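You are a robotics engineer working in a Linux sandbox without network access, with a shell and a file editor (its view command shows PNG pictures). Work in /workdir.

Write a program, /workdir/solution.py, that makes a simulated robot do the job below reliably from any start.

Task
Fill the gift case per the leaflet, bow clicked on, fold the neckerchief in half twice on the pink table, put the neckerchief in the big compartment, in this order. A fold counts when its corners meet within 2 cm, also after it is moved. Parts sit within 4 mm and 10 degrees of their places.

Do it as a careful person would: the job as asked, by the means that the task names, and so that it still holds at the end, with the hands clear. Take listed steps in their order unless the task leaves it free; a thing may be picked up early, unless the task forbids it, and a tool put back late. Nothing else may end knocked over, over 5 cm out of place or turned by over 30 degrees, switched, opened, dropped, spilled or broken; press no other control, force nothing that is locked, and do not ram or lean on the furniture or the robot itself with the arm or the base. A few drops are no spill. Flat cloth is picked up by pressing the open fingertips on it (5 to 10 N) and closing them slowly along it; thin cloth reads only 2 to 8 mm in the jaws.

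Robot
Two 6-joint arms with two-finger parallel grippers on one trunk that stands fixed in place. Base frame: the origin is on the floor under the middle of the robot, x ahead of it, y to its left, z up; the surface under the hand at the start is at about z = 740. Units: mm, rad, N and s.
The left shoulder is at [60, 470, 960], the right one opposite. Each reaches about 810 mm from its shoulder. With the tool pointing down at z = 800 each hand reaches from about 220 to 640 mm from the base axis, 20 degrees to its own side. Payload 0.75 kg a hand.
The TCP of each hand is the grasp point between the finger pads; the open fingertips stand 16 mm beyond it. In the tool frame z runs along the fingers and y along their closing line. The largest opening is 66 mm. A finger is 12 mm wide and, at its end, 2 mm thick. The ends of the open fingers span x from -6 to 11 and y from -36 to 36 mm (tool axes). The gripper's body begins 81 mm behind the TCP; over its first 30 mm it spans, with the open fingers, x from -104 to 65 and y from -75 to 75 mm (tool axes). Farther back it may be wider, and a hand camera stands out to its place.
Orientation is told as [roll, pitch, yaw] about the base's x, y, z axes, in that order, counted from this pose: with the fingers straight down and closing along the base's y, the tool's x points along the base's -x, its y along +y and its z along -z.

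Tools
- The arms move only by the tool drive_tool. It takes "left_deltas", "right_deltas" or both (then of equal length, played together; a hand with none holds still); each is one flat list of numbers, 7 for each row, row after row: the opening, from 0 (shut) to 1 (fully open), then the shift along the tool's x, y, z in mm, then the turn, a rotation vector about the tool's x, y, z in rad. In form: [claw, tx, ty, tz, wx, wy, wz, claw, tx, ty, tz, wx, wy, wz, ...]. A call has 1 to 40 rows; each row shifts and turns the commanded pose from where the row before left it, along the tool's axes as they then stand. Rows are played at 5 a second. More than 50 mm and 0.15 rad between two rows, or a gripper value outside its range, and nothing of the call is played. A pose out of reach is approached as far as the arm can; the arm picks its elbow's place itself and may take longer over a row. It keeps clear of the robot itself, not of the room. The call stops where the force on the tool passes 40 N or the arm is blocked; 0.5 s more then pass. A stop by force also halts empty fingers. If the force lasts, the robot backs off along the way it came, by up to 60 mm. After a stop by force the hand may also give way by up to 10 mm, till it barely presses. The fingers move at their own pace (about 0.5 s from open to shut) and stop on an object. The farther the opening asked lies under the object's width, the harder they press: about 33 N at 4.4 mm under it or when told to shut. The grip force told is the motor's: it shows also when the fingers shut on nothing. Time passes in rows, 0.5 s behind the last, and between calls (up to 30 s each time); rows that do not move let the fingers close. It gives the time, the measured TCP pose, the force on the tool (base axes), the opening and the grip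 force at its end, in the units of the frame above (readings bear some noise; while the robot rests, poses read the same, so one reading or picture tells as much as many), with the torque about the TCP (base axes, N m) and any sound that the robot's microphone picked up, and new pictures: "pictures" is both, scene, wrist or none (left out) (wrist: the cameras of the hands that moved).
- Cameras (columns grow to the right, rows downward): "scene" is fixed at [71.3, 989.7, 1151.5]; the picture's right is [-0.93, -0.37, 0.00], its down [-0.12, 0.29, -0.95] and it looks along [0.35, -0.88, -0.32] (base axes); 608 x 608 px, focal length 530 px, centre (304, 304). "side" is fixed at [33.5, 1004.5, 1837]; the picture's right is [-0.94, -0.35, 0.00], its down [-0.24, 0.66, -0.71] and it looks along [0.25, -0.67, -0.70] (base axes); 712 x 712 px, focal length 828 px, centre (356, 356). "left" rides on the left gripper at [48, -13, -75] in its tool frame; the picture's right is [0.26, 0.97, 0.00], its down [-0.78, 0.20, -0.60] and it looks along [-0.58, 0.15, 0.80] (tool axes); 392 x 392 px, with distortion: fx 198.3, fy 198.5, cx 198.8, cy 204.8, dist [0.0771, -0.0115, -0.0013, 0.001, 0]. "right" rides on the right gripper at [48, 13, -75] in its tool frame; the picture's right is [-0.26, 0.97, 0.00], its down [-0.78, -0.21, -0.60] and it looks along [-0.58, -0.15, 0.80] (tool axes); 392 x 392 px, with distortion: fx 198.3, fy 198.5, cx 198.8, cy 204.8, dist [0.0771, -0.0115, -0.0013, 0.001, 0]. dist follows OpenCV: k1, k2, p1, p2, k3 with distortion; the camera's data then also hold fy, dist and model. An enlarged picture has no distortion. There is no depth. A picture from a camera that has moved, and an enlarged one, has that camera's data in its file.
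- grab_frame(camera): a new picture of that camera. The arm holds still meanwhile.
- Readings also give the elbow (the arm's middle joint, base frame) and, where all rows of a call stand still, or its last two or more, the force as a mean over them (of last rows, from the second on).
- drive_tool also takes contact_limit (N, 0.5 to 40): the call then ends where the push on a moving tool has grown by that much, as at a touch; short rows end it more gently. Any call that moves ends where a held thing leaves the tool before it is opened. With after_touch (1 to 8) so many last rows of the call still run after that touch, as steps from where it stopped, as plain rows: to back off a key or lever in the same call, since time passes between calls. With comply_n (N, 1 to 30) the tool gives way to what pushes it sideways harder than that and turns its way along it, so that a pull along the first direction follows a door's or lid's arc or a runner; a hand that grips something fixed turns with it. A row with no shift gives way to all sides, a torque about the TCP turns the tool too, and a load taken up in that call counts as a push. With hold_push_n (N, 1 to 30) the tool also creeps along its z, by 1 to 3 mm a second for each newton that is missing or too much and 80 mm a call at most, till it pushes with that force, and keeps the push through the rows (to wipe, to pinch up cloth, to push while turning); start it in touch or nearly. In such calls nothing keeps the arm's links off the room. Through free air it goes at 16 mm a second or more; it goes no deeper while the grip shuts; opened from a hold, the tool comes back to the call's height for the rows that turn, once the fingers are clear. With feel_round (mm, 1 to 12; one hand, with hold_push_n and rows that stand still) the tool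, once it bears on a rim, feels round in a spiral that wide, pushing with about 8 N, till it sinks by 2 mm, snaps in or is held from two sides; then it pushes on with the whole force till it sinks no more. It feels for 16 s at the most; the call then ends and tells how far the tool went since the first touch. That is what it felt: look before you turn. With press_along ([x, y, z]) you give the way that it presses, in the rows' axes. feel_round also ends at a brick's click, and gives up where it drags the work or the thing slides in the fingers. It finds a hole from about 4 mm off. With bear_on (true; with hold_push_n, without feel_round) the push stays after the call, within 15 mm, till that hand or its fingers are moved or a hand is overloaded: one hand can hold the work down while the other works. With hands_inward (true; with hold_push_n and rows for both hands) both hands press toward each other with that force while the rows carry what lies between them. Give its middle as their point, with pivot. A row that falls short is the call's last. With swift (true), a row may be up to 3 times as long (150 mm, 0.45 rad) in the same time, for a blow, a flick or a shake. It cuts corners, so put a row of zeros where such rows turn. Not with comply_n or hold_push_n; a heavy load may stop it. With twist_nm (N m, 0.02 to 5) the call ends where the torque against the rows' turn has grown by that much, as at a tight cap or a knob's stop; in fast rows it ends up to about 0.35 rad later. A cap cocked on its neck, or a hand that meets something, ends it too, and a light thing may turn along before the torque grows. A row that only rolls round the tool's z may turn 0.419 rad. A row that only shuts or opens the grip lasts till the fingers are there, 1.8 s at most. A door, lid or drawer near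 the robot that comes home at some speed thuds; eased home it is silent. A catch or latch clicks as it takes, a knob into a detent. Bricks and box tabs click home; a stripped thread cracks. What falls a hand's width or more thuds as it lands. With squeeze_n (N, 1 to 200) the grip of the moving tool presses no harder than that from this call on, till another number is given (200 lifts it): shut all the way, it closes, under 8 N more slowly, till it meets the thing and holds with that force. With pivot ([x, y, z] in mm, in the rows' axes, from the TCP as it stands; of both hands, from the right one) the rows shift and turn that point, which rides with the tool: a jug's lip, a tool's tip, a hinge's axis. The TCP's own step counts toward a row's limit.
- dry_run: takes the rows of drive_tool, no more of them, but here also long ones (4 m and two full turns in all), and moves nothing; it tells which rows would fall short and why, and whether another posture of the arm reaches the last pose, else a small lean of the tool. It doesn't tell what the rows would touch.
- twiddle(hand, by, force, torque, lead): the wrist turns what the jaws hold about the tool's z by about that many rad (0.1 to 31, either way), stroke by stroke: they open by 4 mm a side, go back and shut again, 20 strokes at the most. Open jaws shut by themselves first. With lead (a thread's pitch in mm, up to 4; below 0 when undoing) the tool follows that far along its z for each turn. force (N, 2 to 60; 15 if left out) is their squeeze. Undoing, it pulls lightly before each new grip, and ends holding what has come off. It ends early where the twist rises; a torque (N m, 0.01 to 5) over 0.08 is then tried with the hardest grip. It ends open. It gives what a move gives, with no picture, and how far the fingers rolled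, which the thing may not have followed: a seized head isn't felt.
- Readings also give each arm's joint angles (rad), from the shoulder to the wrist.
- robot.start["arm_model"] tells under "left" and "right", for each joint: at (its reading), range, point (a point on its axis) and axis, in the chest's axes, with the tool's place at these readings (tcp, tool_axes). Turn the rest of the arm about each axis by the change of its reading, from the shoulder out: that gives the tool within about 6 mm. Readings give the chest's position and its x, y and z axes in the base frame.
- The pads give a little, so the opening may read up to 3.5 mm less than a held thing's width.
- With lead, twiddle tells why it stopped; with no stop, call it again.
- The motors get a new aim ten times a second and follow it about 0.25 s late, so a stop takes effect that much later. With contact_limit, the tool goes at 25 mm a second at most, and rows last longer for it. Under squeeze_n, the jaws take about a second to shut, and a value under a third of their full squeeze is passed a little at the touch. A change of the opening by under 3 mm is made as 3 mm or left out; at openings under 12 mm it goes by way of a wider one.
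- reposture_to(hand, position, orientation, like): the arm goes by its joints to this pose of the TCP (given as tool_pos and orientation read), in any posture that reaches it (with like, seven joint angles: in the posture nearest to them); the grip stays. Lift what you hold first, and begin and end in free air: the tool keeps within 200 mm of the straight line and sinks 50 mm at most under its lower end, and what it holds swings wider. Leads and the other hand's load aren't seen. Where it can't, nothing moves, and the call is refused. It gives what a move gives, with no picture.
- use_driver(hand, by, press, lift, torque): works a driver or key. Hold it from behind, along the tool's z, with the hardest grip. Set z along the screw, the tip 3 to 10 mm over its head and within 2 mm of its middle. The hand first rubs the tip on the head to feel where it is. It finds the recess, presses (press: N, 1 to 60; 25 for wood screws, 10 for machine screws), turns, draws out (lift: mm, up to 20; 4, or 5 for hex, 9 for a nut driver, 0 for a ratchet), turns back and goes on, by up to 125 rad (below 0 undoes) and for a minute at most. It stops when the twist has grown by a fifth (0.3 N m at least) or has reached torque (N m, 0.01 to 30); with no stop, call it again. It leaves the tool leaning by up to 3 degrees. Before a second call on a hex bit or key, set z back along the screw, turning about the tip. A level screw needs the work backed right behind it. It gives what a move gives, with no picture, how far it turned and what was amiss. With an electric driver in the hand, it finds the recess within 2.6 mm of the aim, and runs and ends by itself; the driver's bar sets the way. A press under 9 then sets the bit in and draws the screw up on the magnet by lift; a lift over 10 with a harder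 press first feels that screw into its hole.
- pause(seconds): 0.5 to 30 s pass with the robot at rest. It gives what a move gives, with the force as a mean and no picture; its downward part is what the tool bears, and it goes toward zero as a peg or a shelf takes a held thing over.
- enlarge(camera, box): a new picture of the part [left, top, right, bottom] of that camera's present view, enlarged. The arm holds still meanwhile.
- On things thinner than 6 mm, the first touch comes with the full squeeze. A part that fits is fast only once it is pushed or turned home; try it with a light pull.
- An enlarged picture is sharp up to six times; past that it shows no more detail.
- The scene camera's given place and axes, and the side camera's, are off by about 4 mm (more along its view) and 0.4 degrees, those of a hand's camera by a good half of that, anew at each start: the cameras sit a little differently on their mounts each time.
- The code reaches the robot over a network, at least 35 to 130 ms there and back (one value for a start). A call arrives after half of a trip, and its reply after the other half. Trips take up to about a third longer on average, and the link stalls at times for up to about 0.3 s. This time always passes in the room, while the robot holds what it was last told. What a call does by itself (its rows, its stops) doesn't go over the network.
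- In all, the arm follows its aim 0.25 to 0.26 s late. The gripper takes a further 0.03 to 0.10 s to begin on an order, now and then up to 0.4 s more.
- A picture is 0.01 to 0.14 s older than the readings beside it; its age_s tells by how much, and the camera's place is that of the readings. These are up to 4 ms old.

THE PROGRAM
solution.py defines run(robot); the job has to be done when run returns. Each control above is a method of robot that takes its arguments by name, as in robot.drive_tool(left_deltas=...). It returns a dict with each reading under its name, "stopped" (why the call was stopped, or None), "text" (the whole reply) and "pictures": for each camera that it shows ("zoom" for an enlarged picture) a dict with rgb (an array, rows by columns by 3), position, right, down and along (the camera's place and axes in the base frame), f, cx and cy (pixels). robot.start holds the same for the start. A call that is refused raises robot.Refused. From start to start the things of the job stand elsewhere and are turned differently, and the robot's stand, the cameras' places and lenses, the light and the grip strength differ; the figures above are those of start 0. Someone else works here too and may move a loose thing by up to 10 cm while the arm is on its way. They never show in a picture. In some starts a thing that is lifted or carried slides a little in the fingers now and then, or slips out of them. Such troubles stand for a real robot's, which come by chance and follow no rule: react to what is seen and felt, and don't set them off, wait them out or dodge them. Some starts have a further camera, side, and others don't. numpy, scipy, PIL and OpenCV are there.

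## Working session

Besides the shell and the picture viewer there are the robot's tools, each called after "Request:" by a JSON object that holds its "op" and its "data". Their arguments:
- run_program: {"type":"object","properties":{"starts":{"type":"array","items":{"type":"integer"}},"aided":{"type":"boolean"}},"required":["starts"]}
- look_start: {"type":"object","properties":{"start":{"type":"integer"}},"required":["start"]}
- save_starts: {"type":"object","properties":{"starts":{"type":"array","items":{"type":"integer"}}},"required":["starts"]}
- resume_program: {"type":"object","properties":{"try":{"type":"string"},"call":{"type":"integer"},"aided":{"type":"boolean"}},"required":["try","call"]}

Start 0 reads:
time_s: 0.0
left_tool_pos: [391.5, 228.3, 1011.9]
left_orientation: [0.008, 0.016, -0.002]
left_ft_force: [0.2, -0.2, -0.8]
left_torque: [0.0, -0.03, -0.01]
left_opening: 66.0
left_finger_force: 0.0
left_joint angles: [0.628, 0.19, 0.0, 1.485, 0.002, 1.484, 0.625]
left_elbow: [152.9, 402.0, 1243.0]
right_tool_pos: [344.0, -76.6, 1022.9]
right_orientation: [-0.014, 0.012, 0.005]
right_ft_force: [0.5, -0.7, -0.6]
right_torque: [-0.02, -0.01, -0.03]
right_opening: 66.0
right_finger_force: 0.1
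right_joint angles: [0.944, 0.473, 0.0, 1.023, 0.002, 1.665, 0.939]
right_elbow: [170.7, -316.3, 1200.0]
chest position: [0.1, 0.0, 960.1]
chest axes: [[1.0, 0.0, 0.0], [0.0, 1.0, 0.0], [0.0, 0.0, 1.0]]
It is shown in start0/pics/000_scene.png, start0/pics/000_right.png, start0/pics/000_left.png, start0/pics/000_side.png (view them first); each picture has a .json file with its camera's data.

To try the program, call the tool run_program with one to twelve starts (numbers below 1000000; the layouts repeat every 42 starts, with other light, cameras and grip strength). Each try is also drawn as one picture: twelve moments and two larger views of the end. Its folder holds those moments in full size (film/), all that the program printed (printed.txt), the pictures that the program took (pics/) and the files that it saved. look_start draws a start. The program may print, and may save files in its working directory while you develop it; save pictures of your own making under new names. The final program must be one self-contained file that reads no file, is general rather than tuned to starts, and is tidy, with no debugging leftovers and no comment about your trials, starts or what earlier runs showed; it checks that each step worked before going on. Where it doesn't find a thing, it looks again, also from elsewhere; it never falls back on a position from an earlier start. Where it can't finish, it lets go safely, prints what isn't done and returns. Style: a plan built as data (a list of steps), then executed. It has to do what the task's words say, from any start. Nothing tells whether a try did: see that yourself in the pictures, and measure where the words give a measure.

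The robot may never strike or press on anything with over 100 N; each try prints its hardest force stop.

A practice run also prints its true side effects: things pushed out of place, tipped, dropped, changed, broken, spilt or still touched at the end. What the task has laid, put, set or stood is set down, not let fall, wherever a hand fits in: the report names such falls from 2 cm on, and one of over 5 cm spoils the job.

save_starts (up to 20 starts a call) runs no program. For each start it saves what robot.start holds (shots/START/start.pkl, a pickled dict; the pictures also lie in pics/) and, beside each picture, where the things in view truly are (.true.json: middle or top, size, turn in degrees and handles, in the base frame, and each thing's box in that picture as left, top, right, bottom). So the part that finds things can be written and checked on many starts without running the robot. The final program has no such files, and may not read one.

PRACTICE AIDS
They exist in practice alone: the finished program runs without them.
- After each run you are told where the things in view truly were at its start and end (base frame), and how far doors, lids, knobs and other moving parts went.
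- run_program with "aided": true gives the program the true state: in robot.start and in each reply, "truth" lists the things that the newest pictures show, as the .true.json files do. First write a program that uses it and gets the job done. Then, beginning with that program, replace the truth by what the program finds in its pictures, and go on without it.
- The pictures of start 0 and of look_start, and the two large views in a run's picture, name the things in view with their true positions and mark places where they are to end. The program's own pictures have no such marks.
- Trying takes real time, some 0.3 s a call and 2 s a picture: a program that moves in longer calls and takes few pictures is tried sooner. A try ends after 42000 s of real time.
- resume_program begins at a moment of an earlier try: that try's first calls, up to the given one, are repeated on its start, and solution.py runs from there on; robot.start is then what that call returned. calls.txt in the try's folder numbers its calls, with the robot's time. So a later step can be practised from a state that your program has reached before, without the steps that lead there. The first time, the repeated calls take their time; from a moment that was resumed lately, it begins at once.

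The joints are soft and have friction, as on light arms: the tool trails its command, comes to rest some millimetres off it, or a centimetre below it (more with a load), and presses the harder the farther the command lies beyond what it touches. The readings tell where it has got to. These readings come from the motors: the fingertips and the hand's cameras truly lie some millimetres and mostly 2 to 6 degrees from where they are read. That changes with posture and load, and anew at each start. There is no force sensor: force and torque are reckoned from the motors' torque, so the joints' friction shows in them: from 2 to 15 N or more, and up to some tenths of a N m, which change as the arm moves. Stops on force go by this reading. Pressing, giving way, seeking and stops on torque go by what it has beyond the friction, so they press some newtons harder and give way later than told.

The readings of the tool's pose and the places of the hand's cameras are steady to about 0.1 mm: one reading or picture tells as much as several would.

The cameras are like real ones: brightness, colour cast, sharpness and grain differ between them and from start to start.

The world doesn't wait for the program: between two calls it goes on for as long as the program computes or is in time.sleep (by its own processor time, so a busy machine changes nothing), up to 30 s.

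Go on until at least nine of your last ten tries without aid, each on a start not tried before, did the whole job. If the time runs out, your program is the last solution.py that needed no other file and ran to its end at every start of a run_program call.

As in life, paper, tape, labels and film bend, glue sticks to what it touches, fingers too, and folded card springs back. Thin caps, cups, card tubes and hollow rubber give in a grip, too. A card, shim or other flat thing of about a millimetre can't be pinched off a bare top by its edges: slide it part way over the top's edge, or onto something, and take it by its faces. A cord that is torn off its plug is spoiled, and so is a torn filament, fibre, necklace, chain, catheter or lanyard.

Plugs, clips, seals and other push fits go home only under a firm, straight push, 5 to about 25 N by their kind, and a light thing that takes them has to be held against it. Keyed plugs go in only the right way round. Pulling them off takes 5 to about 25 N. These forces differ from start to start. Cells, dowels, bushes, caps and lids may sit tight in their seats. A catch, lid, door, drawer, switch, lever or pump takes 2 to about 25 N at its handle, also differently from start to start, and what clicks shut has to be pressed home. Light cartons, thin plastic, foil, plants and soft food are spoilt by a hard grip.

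```bash
cd /workdir && ls -laR . | head -50 && cat start0/pics/*.json && nproc && free -g && python3 -c "import cv2, scipy, numpy; print(cv2.__version__, scipy.__version__, numpy.__version__)"
```

```text
.:
total 16
drwxr-xr-x  4 agent agent 4096 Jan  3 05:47 .
drwxr-xr-x 22 root  root  4096 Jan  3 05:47 ..
drwxr-xr-x  2 agent agent 4096 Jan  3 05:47 pics
drwxr-xr-x  3 agent agent 4096 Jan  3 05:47 start0

./pics:
total 8
drwxr-xr-x 2 agent agent 4096 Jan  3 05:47 .
drwxr-xr-x 4 agent agent 4096 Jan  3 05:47 ..

./start0:
total 12
drwxr-xr-x 3 agent agent 4096 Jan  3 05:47 .
drwxr-xr-x 4 agent agent 4096 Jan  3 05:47 ..
drwxr-xr-x 2 agent agent 4096 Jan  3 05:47 pics

./start0/pics:
total 1912
drwxr-xr-x 2 agent agent   4096 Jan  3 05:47 .
drwxr-xr-x 3 agent agent   4096 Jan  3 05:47 ..
-rw-r--r-- 1 agent agent    273 Jan  1  1970 000_left.json
-rw-r--r-- 1 agent agent 253781 Jan  1  1970 000_left.png
-rw-r--r-- 1 agent agent    276 Jan  1  1970 000_right.json
-rw-r--r-- 1 agent agent 240197 Jan  1  1970 000_right.png
-rw-r--r-- 1 agent agent    196 Jan  1  1970 000_scene.json
-rw-r--r-- 1 agent agent 555259 Jan  1  1970 000_scene.png
-rw-r--r-- 1 agent agent    197 Jan  1  1970 000_side.json
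-rw-r--r-- 1 agent agent 876753 Jan  1  1970 000_side.png
{"position": [345.8, 214.6, 1086.0], "right": [-0.2522, 0.9676, 0.011], "down": [0.7852, 0.1979, 0.5867], "along": [0.5655, 0.1566, -0.8098], "f": 198.3, "cx": 198.8, "cy": 204.8, "fy": 198.5, "dist": [0.0771, -0.0115, -0.0013, 0.001, 0], "model": "radial", "age_s": 0.023}{"position": [296.3, -63.1, 1097.8], "right": [0.2525, 0.9674, -0.0173], "down": [0.7828, -0.1939, 0.5913], "along": [0.5686, -0.1628, -0.8063], "f": 198.3, "cx": 198.8, "cy": 204.8, "fy": 198.5, "dist": [0.0771, -0.0115, -0.0013, 0.001, 0], "model": "radial", "age_s": 0.037}{"position": [71.3, 989.7, 1151.5], "right": [-0.9302, -0.3672, 0.0], "down": [-0.1159, 0.2936, -0.9489], "along": [0.3484, -0.8826, -0.3157], "f": 530.2, "cx": 304.0, "cy": 304.0, "age_s": 0.018}{"position": [33.5, 1004.5, 1837.0], "right": [-0.9376, -0.3477, 0.0], "down": [-0.2438, 0.6576, -0.7128], "along": [0.2478, -0.6684, -0.7013], "f": 827.5, "cx": 356.0, "cy": 356.0, "age_s": 0.035}2
               total        used        free      shared  buff/cache   available
Mem:               3           0           3           0           0           3
Swap:              0           0           0
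4.12.0 1.16.1 2.3.5
```

View /workdir/start0/pics/000_scene.png

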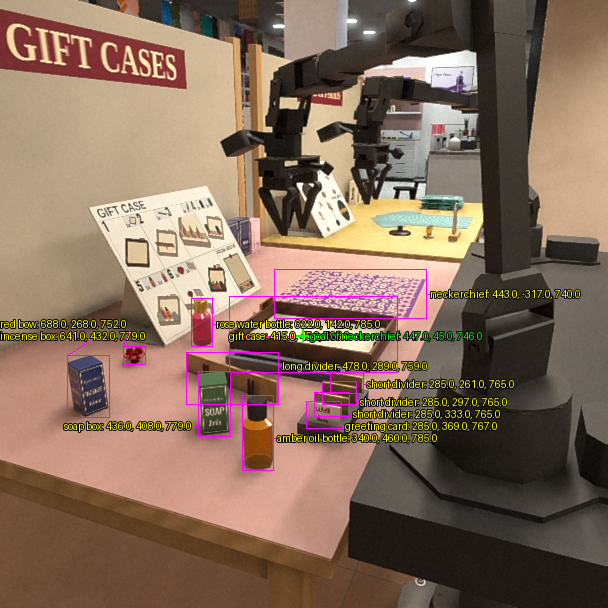

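View /workdir/start0/pics/000_side.png

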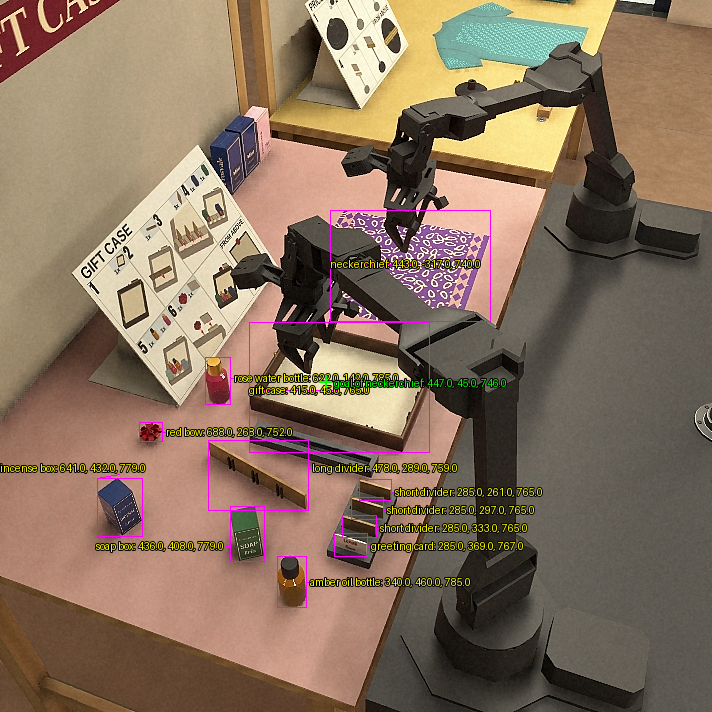

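View /workdir/start0/pics/000_left.png

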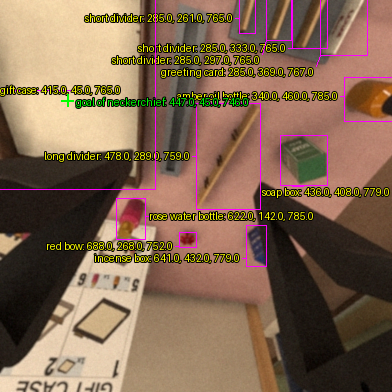

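View /workdir/start0/pics/000_right.png

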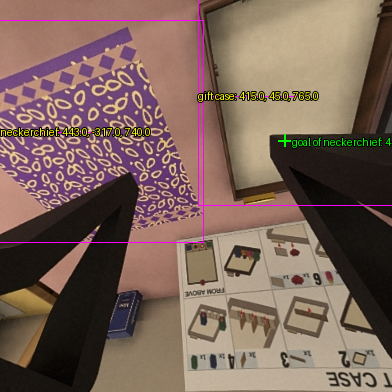

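Request:
{"op": "save_starts", "data": {"starts": [0,1,2,3,4,5,6,7,8,9,10,11,12,13,14,15,16,17,18,19]}}

```text
shots/0: start.pkl, pics/000_scene.true.json, pics/000_right.true.json, pics/000_left.true.json, pics/000_side.true.json
shots/1: start.pkl, pics/000_scene.true.json, pics/000_right.true.json, pics/000_left.true.json, pics/000_side.true.json
shots/2: start.pkl, pics/000_scene.true.json, pics/000_right.true.json, pics/000_left.true.json, pics/000_side.true.json
shots/3: start.pkl, pics/000_scene.true.json, pics/000_right.true.json, pics/000_left.true.json, pics/000_side.true.json
shots/4: start.pkl, pics/000_scene.true.json, pics/000_right.true.json, pics/000_left.true.json, pics/000_side.true.json
shots/5: start.pkl, pics/000_scene.true.json, pics/000_right.true.json, pics/000_left.true.json, pics/000_side.true.json
shots/6: start.pkl, pics/000_scene.true.json, pics/000_right.true.json, pics/000_left.true.json, pics/000_side.true.json
shots/7: start.pkl, pics/000_scene.true.json, pics/000_right.true.json, pics/000_left.true.json, pics/000_side.true.json
shots/8: start.pkl, pics/000_scene.true.json, pics/000_right.true.json, pics/000_left.true.json, pics/000_side.true.json
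shots/9: start.pkl, pics/000_scene.true.json, pics/000_right.true.json, pics/000_left.true.json, pics/000_side.true.json
shots/10: start.pkl, pics/000_scene.true.json, pics/000_right.true.json, pics/000_left.true.json, pics/000_side.true.json
shots/11: start.pkl, pics/000_scene.true.json, pics/000_right.true.json, pics/000_left.true.json, pics/000_side.true.json
shots/12: start.pkl, pics/000_scene.true.json, pics/000_right.true.json, pics/000_left.true.json, pics/000_side.true.json
shots/13: start.pkl, pics/000_scene.true.json, pics/000_right.true.json, pics/000_left.true.json, pics/000_side.true.json
shots/14: start.pkl, pics/000_scene.true.json, pics/000_right.true.json, pics/000_left.true.json, pics/000_side.true.json
shots/15: start.pkl, pics/000_scene.true.json, pics/000_right.true.json, pics/000_left.true.json, pics/000_side.true.json
shots/16: start.pkl, pics/000_scene.true.json, pics/000_right.true.json, pics/000_left.true.json, pics/000_side.true.json
shots/17: start.pkl, pics/000_scene.true.json, pics/000_right.true.json, pics/000_left.true.json, pics/000_side.true.json
shots/18: start.pkl, pics/000_scene.true.json, pics/000_right.true.json, pics/000_left.true.json, pics/000_side.true.json
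shots/19: start.pkl, pics/000_scene.true.json, pics/000_right.true.json, pics/000_left.true.json, pics/000_side.true.json
```

```bash
cd /workdir && cat > solution.py <<'EOF'
def run(robot):
    s = robot.start
    for k,v in s.items():
        if k!='pictures': print(k, v)
    print([m for m in dir(robot)])
    r = robot.enlarge(camera='scene', box=[80,175,270,365])
    print(r['text'])
    r = robot.enlarge(camera='side', box=[60,140,330,410])
    for b in ([70,220,190,340],[140,150,260,270],[110,290,230,410],[180,210,300,330]):
        r = robot.enlarge(camera='side', box=b)
    for b in ([190,420,320,550],[300,450,420,570],[240,310,440,510],[110,390,190,470],[240,400,390,550]):
        r = robot.enlarge(camera='side', box=b)
    for b in ([170,330,290,450],[280,350,380,450],[220,260,410,450],[105,325,165,385]):
        r = robot.enlarge(camera='scene', box=b)
EOF
```

```text
(no output)
```

Request:
{"op": "run_program", "data": {"starts": [0], "aided": true}}

```text
start 0: the program ran to its end; ended at 2 s after 15 calls; force stops 0; side effects: none; picture: runs/002_start0/film.png
truly, at the start (base frame, mm): long divider middle [478.0, 289.0, 759.0], turned 167.0 degrees; short divider middle [285.0, 333.0, 765.0], turned -90.0 degrees; short divider middle [285.0, 297.0, 765.0], turned -90.0 degrees; short divider middle [285.0, 261.0, 765.0], turned -90.0 degrees; greeting card middle [285.0, 369.0, 767.0], turned 0.0 degrees; soap box middle [436.0, 408.0, 779.0], turned 125.0 degrees; rose water bottle middle [622.0, 142.0, 785.0], turned 11.0 degrees; amber oil bottle middle [340.0, 460.0, 785.0], turned 117.0 degrees; incense box middle [641.0, 432.0, 779.0], turned -112.0 degrees; red bow middle [688.0, 268.0, 752.0], turned 171.0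 degrees; neckerchief middle [443.0, -317.0, 740.0], its own corners [[266.0, -155.0, 740.0], [281.0, -494.0, 740.0], [620.0, -479.0, 740.0], [605.0, -140.0, 740.0]], 100% lying open; pink table top [580.0, -70.0, 740.0], turned -90.0 degrees; big compartment top [447.0, 45.0, 746.0], turned -90.0 degrees; gift case middle [415.0, 45.0, 765.0], turned -90.0 degrees
truly, at the end (base frame, mm): long divider middle [478.0, 289.0, 759.0], turned 167.0 degrees; short divider middle [285.0, 333.0, 765.0], turned -90.0 degrees; short divider middle [285.0, 297.0, 765.0], turned -90.0 degrees; short divider middle [285.0, 261.0, 765.0], turned -90.0 degrees; greeting card middle [285.0, 369.0, 767.0], turned 0.0 degrees; soap box middle [436.0, 408.0, 779.0], turned 125.0 degrees; rose water bottle middle [622.0, 142.0, 785.0], turned 11.0 degrees; amber oil bottle middle [340.0, 460.0, 785.0], turned 117.0 degrees; incense box middle [641.0, 432.0, 779.0], turned -112.0 degrees; red bow middle [688.0, 268.0, 752.0], turned 171.0 degrees; neckerchief middle [443.0, -317.0, 740.0], its own corners [[266.0, -155.0, 740.0], [281.0, -494.0, 740.0], [620.0, -479.0, 740.0], [605.0, -140.0, 740.0]], 100% lying open; pink table top [580.0, -70.0, 740.0], turned -90.0 degrees; big compartment top [447.0, 45.0, 746.0], turned -90.0 degrees; gift case middle [415.0, 45.0, 765.0], turned -90.0 degrees
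n_corners': [[266.0, -155.0, 740.0], [281.0, -494.0, 740.0], [620.0, -479.0, 740.0], [605.0, -140.0, 740.0]], 'lies_open': 1.0}, {'name': 'pink table', 'top': [580.0, -70.0, 740.0], 'size': [1290.0, 750.0], 'yaw': -90.0}, {'name': 'big compartment', 'top': [447.0, 45.0, 746.0], 'size': [196.0, 207.0], 'yaw': -90.0}, {'name': 'gift case', 'centre': [415.0, 45.0, 765.0], 'size': [214.0, 284.0, 50.0], 'yaw': -90.0, 'tilt': 0, 'foot_top_z': [740.0, 790.0]}]
arm_model {'left': {'at': [0.62919, 0.19094, 0.0, 1.48562, 0.00227, 1.48318, 0.6257], 'range': [[-3.05433, 3.05433], [-1.81514, 1.22173], [0.0, 0.0], [0.03491, 3.10669], [-3.05433, 3.05433], [-1.8326, 2.19911], [-3.05433, 3.05433]], 'point': [[60.0, 470.0, -48.1], [60.0, 470.0, 0.0], [60.0, 470.0, 0.0], [153.3, 402.1, 283.3], [314.1, 285.1, 262.1], [394.5, 226.6, 251.6], [392.8, 227.5, 146.9]], 'axis': [[0.0, 0.0, -1.0], [0.5884, 0.8086, 0.0], [0.0, 0.0, 0.0], [0.5884, 0.8086, 0.0], [-0.804, 0.5851, 0.1056], [0.5882, 0.8087, -0.0023], [0.016, -0.0088, 0.9998]], 'slides': [False, False, False, False, False, False, False], 'tcp': [391.4, 228.3, 51.9], 'tool_axes': [[-0.9999, 0.0023, 0.0153], [0.0025, 1.0, 0.0088], [-0.0153, 0.0088, -0.9998]]}, 'right': {'at': [0.94492, 0.47246, 0.0, 1.02311, 0.00209, 1.66452, 0.93916], 'range': [[-3.05433, 3.05433], [-1.81514, 1.22173], [0.0, 0.0], [0.03491, 3.10669], [-3.05433, 3.05433], [-1.8326, 2.19911], [-3.05433, 3.05433]], 'point': [[60.0, -470.0, -48.0], [60.0, -470.0, 0.0], [60.0, -470.0, 0.0], [171.0, -316.4, 240.1], [287.8, -154.7, 255.1], [346.2, -73.9, 262.6], [344.9, -75.3, 157.9]], 'axis': [[0.0, 0.0, 1.0], [-0.8105, 0.5857, 0.0], [0.0, 0.0, 0.0], [-0.8105, 0.5857, 0.0], [0.5841, 0.8082, 0.0753], [-0.8106, 0.5856, 0.0022], [-0.0125, -0.0136, -0.9998]], 'slides': [False, False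, False, False, False, False, False], 'tcp': [343.8, -76.6, 62.9], 'tool_axes': [[-0.9999, -0.0052, 0.0117], [-0.0054, 0.9999, -0.0135], [-0.0117, -0.0136, -0.9998]]}}
['Refused', '__class__', '__copy__', '__deepcopy__', '__delattr__', '__dict__', '__dir__', '__doc__', '__eq__', '__firstlineno__', '__format__', '__ge__', '__getattr__', '__getattribute__', '__getstate__', '__gt__', '__hash__', '__init__', '__init_subclass__', '__le__', '__lt__', '__module__', '__ne__', '__new__', '__reduce__', '__reduce_ex__', '__repr__', '__setattr__', '__sizeof__', '__static_attributes__', '__str__', '__subclasshook__', '__weakref__', '_answer', '_n', 'start']
3.20 times; it has an f, cx and cy of its own
```

```bash
cd /workdir && ls -R runs | head -60; cat runs/002_start0/printed.txt; cat runs/002_start0/calls.txt; ls shots/1/pics; cat shots/1/pics/000_side.true.json
```

```text
runs:
002_start0

runs/002_start0:
calls.txt
film
film.png
pics
printed.txt
solution.py

runs/002_start0/film:
00_0s.png
01_0s.png
02_0s.png
03_0s.png
04_0s.png
05_0s.png
06_2s.png
07_2s.png
08_2s.png
09_2s.png
10_2s.png
11_2s.png

runs/002_start0/pics:
000_left.json
000_left.png
000_right.json
000_right.png
000_scene.json
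000_scene.png
000_side.json
000_side.png
001_zoom.json
001_zoom.png
002_zoom.json
002_zoom.png
003_zoom.json
003_zoom.png
004_zoom.json
004_zoom.png
005_zoom.json
005_zoom.png
006_zoom.json
006_zoom.png
007_zoom.json
007_zoom.png
008_zoom.json
008_zoom.png
009_zoom.json
009_zoom.png
010_zoom.json
010_zoom.png
011_zoom.json
011_zoom.png
012_zoom.json
012_zoom.png
013_zoom.json
013_zoom.png
stopped None
text time_s: 0.0
left_tool_pos: [391.5, 228.3, 1011.9]
left_orientation: [0.008, 0.016, -0.002]
left_ft_force: [0.2, -0.2, -0.8]
left_torque: [0.0, -0.03, -0.01]
left_opening: 66.0
left_finger_force: 0.0
left_joint angles: [0.628, 0.19, 0.0, 1.485, 0.002, 1.484, 0.625]
left_elbow: [152.9, 402.0, 1243.0]
right_tool_pos: [344.0, -76.6, 1022.9]
right_orientation: [-0.014, 0.012, 0.005]
right_ft_force: [0.5, -0.7, -0.6]
right_torque: [-0.02, -0.01, -0.03]
right_opening: 66.0
right_finger_force: 0.1
right_joint angles: [0.944, 0.473, 0.0, 1.023, 0.002, 1.665, 0.939]
right_elbow: [170.7, -316.3, 1200.0]
chest position: [0.1, 0.0, 960.1]
chest axes: [[1.0, 0.0, 0.0], [0.0, 1.0, 0.0], [0.0, 0.0, 1.0]]
time_s 0.0
left_tool_pos [391.5, 228.3, 1011.9]
left_orientation [0.008, 0.016, -0.002]
left_ft_force [0.2, -0.2, -0.8]
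left_torque [0.0, -0.03, -0.01]
left_opening 66.0
left_finger_force 0.0
left_joint angles [0.628, 0.19, 0.0, 1.485, 0.002, 1.484, 0.625]
left_elbow [152.9, 402.0, 1243.0]
right_tool_pos [344.0, -76.6, 1022.9]
right_orientation [-0.014, 0.012, 0.005]
right_ft_force [0.5, -0.7, -0.6]
right_torque [-0.02, -0.01, -0.03]
right_opening 66.0
right_finger_force 0.1
right_joint angles [0.944, 0.473, 0.0, 1.023, 0.002, 1.665, 0.939]
right_elbow [170.7, -316.3, 1200.0]
chest position [0.1, 0.0, 960.1]
chest axes [[1.0, 0.0, 0.0], [0.0, 1.0, 0.0], [0.0, 0.0, 1.0]]
truth [{'name': 'long divider', 'centre': [478.0, 289.0, 759.0], 'size': [199.0, 13.0, 38.0], 'yaw': 167.0, 'tilt': 0, 'foot_top_z': [740.0, 778.0]}, {'name': 'short divider', 'centre': [285.0, 333.0, 765.0], 'size': [4.0, 53.0, 38.0], 'yaw': -90.0, 'tilt': 0, 'foot_top_z': [746.0, 784.0]}, {'name': 'short divider', 'centre': [285.0, 297.0, 765.0], 'size': [4.0, 53.0, 38.0], 'yaw': -90.0, 'tilt': 0, 'foot_top_z': [746.0, 784.0]}, {'name': 'short divider', 'centre': [285.0, 261.0, 765.0], 'size': [4.0, 53.0, 38.0], 'yaw': -90.0, 'tilt': 0, 'foot_top_z': [746.0, 784.0]}, {'name': 'greeting card', 'centre': [285.0, 369.0, 767.0], 'size': [50.0, 2.0, 42.0], 'yaw': 0.0, 'tilt': 0, 'foot_top_z': [746.0, 788.0]}, {'name': 'soap box', 'centre': [436.0, 408.0, 779.0], 'size': [38.0, 38.0, 78.0], 'yaw': 125.0, 'tilt': 0, 'foot_top_z': [740.0, 818.0]}, {'name': 'rose water bottle', 'centre': [622.0, 142.0, 785.0], 'size': [38.0, 38.0, 90.0], 'yaw': 11.0, 'tilt': 0, 'foot_top_z': [740.0, 830.0]}, {'name': 'amber oil bottle', 'centre': [340.0, 460.0, 785.0], 'size': [38.0, 38.0, 90.0], 'yaw': 117.0, 'tilt': 0, 'foot_top_z': [740.0, 830.0]}, {'name': 'incense box', 'centre': [641.0, 432.0, 779.0], 'size': [38.0, 38.0, 78.0], 'yaw': -112.0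, 'tilt': 0, 'foot_top_z': [740.0, 818.0]}, {'name': 'red bow', 'centre': [688.0, 268.0, 752.0], 'size': [38.0, 38.0, 24.0], 'yaw': 171.0, 'tilt': 0, 'foot_top_z': [740.0, 764.0]}, {'name': 'neckerchief', 'centre': [443.0, -317.0, 740.0], 'corners': [[605.0, -140.0, 740.0], [266.0, -155.0, 740.0], [281.0, -494.0, 740.0], [620.0, -479.0, 740.0]], 'top_z': 740.0, 'own_corners': [[266.0, -155.0, 740.0], [281.0, -494.0, 740.0], [620.0, -479.0, 740.0], [605.0, -140.0, 740.0]], 'lies_open': 1.0}, {'name': 'pink table', 'top': [580.0, -70.0, 740.0], 'size': [1290.0, 750.0], 'yaw': -90.0}, {'name': 'big compartment', 'top': [447.0, 45.0, 746.0], 'size': [196.0, 207.0], 'yaw': -90.0}, {'name': 'gift case', 'centre': [415.0, 45.0, 765.0], 'size': [214.0, 284.0, 50.0], 'yaw': -90.0, 'tilt': 0, 'foot_top_z': [740.0, 790.0]}]
arm_model {'left': {'at': [0.62919, 0.19094, 0.0, 1.48562, 0.00227, 1.48318, 0.6257], 'range': [[-3.05433, 3.05433], [-1.81514, 1.22173], [0.0, 0.0], [0.03491, 3.10669], [-3.05433, 3.05433], [-1.8326, 2.19911], [-3.05433, 3.05433]], 'point': [[60.0, 470.0, -48.1], [60.0, 470.0, 0.0], [60.0, 470.0, 0.0], [153.3, 402.1, 283.3], [314.1, 285.1, 262.1], [394.5, 226.6, 251.6], [392.8, 227.5, 146.9]], 'axis': [[0.0, 0.0, -1.0], [0.5884, 0.8086, 0.0], [0.0, 0.0, 0.0], [0.5884, 0.8086, 0.0], [-0.804, 0.5851, 0.1056], [0.5882, 0.8087, -0.0023], [0.016, -0.0088, 0.9998]], 'slides': [False, False, False, False, False, False, False], 'tcp': [391.4, 228.3, 51.9], 'tool_axes': [[-0.9999, 0.0023, 0.0153], [0.0025, 1.0, 0.0088], [-0.0153, 0.0088, -0.9998]]}, 'right': {'at': [0.94492, 0.47246, 0.0, 1.02311, 0.00209, 1.66452, 0.93916], 'range': [[-3.05433, 3.05433], [-1.81514, 1.22173], [0.0, 0.0], [0.03491, 3.10669], [-3.05433, 3.05433], [-1.8326, 2.19911], [-3.05433, 3.05433]],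 'point': [[60.0, -470.0, -48.0], [60.0, -470.0, 0.0], [60.0, -470.0, 0.0], [171.0, -316.4, 240.1], [287.8, -154.7, 255.1], [346.2, -73.9, 262.6], [344.9, -75.3, 157.9]], 'axis': [[0.0, 0.0, 1.0], [-0.8105, 0.5857, 0.0], [0.0, 0.0, 0.0], [-0.8105, 0.5857, 0.0], [0.5841, 0.8082, 0.0753], [-0.8106, 0.5856, 0.0022], [-0.0125, -0.0136, -0.9998]], 'slides': [False, False, False, False, False, False, False], 'tcp': [343.8, -76.6, 62.9], 'tool_axes': [[-0.9999, -0.0052, 0.0117], [-0.0054, 0.9999, -0.0135], [-0.0117, -0.0136, -0.9998]]}}
['Refused', '__class__', '__copy__', '__deepcopy__', '__delattr__', '__dict__', '__dir__', '__doc__', '__eq__', '__firstlineno__', '__format__', '__ge__', '__getattr__', '__getattribute__', '__getstate__', '__gt__', '__hash__', '__init__', '__init_subclass__', '__le__', '__lt__', '__module__', '__ne__', '__new__', '__reduce__', '__reduce_ex__', '__repr__', '__setattr__', '__sizeof__', '__static_attributes__', '__str__', '__subclasshook__', '__weakref__', '_answer', '_n', 'start']
3.20 times; it has an f, cx and cy of its own
1 0.2 s enlarge
2 0.4 s enlarge
3 0.5 s enlarge
4 0.7 s enlarge
5 0.8 s enlarge
6 0.9 s enlarge
7 1.1 s enlarge
8 1.2 s enlarge
9 1.3 s enlarge
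10 1.5 s enlarge
11 1.6 s enlarge
12 1.8 s enlarge
13 1.9 s enlarge
14 2.0 s enlarge
15 2.2 s enlarge
000_left.json
000_left.png
000_left.true.json
000_right.json
000_right.png
000_right.true.json
000_scene.json
000_scene.png
000_scene.true.json
000_side.json
000_side.png
000_side.true.json
{"time_s": 0.0, "things": [{"name": "long divider", "centre": [415.0, 202.0, 765.0], "size": [199.0, 13.0, 38.0], "yaw": 0.0, "tilt": 0, "foot_top_z": [746.0, 784.0], "box": [411, 322, 514, 373]}, {"name": "short divider", "centre": [285.0, 333.0, 765.0], "size": [4.0, 53.0, 38.0], "yaw": -90.0, "tilt": 0, "foot_top_z": [746.0, 784.0], "box": [417, 279, 442, 299]}, {"name": "short divider", "centre": [285.0, 297.0, 765.0], "size": [4.0, 53.0, 38.0], "yaw": -90.0, "tilt": 0, "foot_top_z": [746.0, 784.0], "box": [409, 288, 434, 308]}, {"name": "short divider", "centre": [285.0, 261.0, 765.0], "size": [4.0, 53.0, 38.0], "yaw": -90.0, "tilt": 0, "foot_top_z": [746.0, 784.0], "box": [400, 297, 425, 317]}, {"name": "greeting card", "centre": [285.0, 369.0, 767.0], "size": [50.0, 2.0, 42.0], "yaw": 0.0, "tilt": 0, "foot_top_z": [746.0, 788.0], "box": [426, 270, 450, 290]}, {"name": "soap box", "centre": [642.0, 387.0, 779.0], "size": [38.0, 38.0, 78.0], "yaw": -51.0, "tilt": 0, "foot_top_z": [740.0, 818.0], "box": [598, 306, 636, 353]}, {"name": "rose water bottle", "centre": [327.0, 462.0, 785.0], "size": [38.0, 38.0, 90.0], "yaw": -22.0, "tilt": 0, "foot_top_z": [740.0, 830.0], "box": [465, 238, 486, 282]}, {"name": "amber oil bottle", "centre": [364.0, 338.0, 785.0], "size": [38.0, 38.0, 90.0], "yaw": 147.0, "tilt": 0, "foot_top_z": [740.0, 830.0], "box": [455, 271, 478, 318]}, {"name": "incense box", "centre": [543.0, 365.0, 779.0], "size": [38.0, 38.0, 78.0], "yaw": -153.0, "tilt": 0, "foot_top_z":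 [740.0, 818.0], "box": [545, 295, 577, 341]}, {"name": "red bow", "centre": [650.0, 154.0, 752.0], "size": [38.0, 38.0, 24.0], "yaw": 178.0, "tilt": 0, "foot_top_z": [740.0, 764.0], "box": [566, 407, 591, 427]}, {"name": "neckerchief", "centre": [415.0, -256.0, 740.0], "corners": [[257.0, -75.0, 740.0], [234.0, -414.0, 740.0], [573.0, -437.0, 740.0], [596.0, -98.0, 740.0]], "top_z": 740.0, "own_corners": [[257.0, -75.0, 740.0], [234.0, -414.0, 740.0], [573.0, -437.0, 740.0], [596.0, -98.0, 740.0]], "lies_open": 1.0, "box": [141, 417, 484, 712]}, {"name": "pink table", "top": [580.0, -70.0, 740.0], "size": [1290.0, 750.0], "yaw": -90.0}, {"name": "big compartment", "top": [447.0, 45.0, 746.0], "size": [196.0, 207.0], "yaw": -90.0}, {"name": "gift case", "centre": [415.0, 45.0, 765.0], "size": [214.0, 284.0, 50.0], "yaw": -90.0, "tilt": 0, "foot_top_z": [740.0, 790.0], "box": [313, 333, 525, 487]}]}
```

View /workdir/runs/002_start0/pics/002_zoom.png

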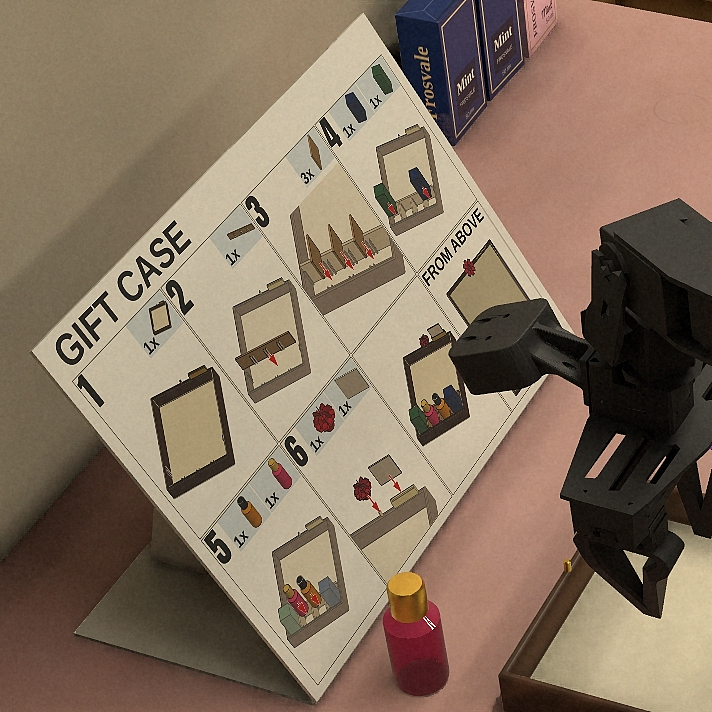

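View /workdir/runs/002_start0/pics/001_zoom.png

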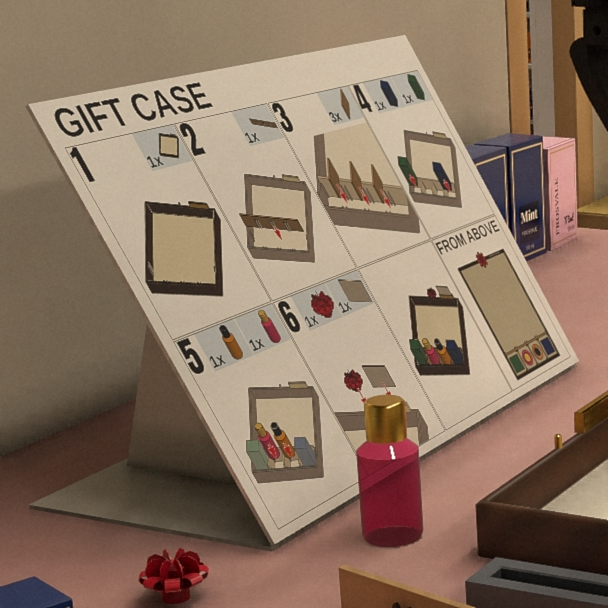

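```bash
cd /workdir && cat runs/002_start0/pics/00[123]_zoom.json; mkdir -p tools tmp; cat > tools/mont.py <<'EOF'
import sys, cv2, numpy as np
def mont(files, out, cols=3, size=None, labels=True):
    ims=[]
    for f in files:
        im=cv2.imread(f) if isinstance(f,str) else f
        if size: 
            s=size/max(im.shape[:2]); im=cv2.resize(im,None,fx=s,fy=s,interpolation=cv2.INTER_AREA if s<1 else cv2.INTER_CUBIC)
        if labels and isinstance(f,str):
            im=im.copy(); t='/'.join(f.split('/')[-3:]).replace('pics/','').replace('.png','')
            cv2.putText(im,t,(3,12),0,0.4,(0,0,0),3);cv2.putText(im,t,(3,12),0,0.4,(255,255,255),1)
        ims.append(im)
    h=max(i.shape[0] for i in ims); w=max(i.shape[1] for i in ims)
    rows=(len(ims)+cols-1)//cols
    o=np.zeros((rows*h,cols*w,3),np.uint8)
    for k,i in enumerate(ims):
        o[(k//cols)*h:(k//cols)*h+i.shape[0],(k%cols)*w:(k%cols)*w+i.shape[1]]=i
    cv2.imwrite(out,o)
if __name__=='__main__':
    mont(sys.argv[4:],sys.argv[1],int(sys.argv[2]),int(sys.argv[3]))
EOF
python3 tools/mont.py tmp/a.png 2 600 runs/002_start0/pics/00[3456]_zoom.png; python3 tools/mont.py tmp/b.png 3 500 runs/002_start0/pics/00[789]_zoom.png runs/002_start0/pics/01[012345]_zoom.png
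```

```text
{"position": [71.3, 989.7, 1151.5], "right": [-0.9302, -0.3672, 0.0], "down": [-0.1159, 0.2936, -0.9489], "along": [0.3484, -0.8826, -0.3157], "f": 1696.7, "cx": 716.8, "cy": 412.8, "age_s": 0.024}{"position": [33.5, 1004.5, 1837.0], "right": [-0.9376, -0.3477, 0.0], "down": [-0.2438, 0.6576, -0.7128], "along": [0.2478, -0.6684, -0.7013], "f": 2182.2, "cx": 780.6, "cy": 569.6, "age_s": 0.034}{"position": [33.5, 1004.5, 1837.0], "right": [-0.9376, -0.3477, 0.0], "down": [-0.2438, 0.6576, -0.7128], "along": [0.2478, -0.6684, -0.7013], "f": 4910.1, "cx": 1696.9, "cy": 806.9, "age_s": 0.03}
```

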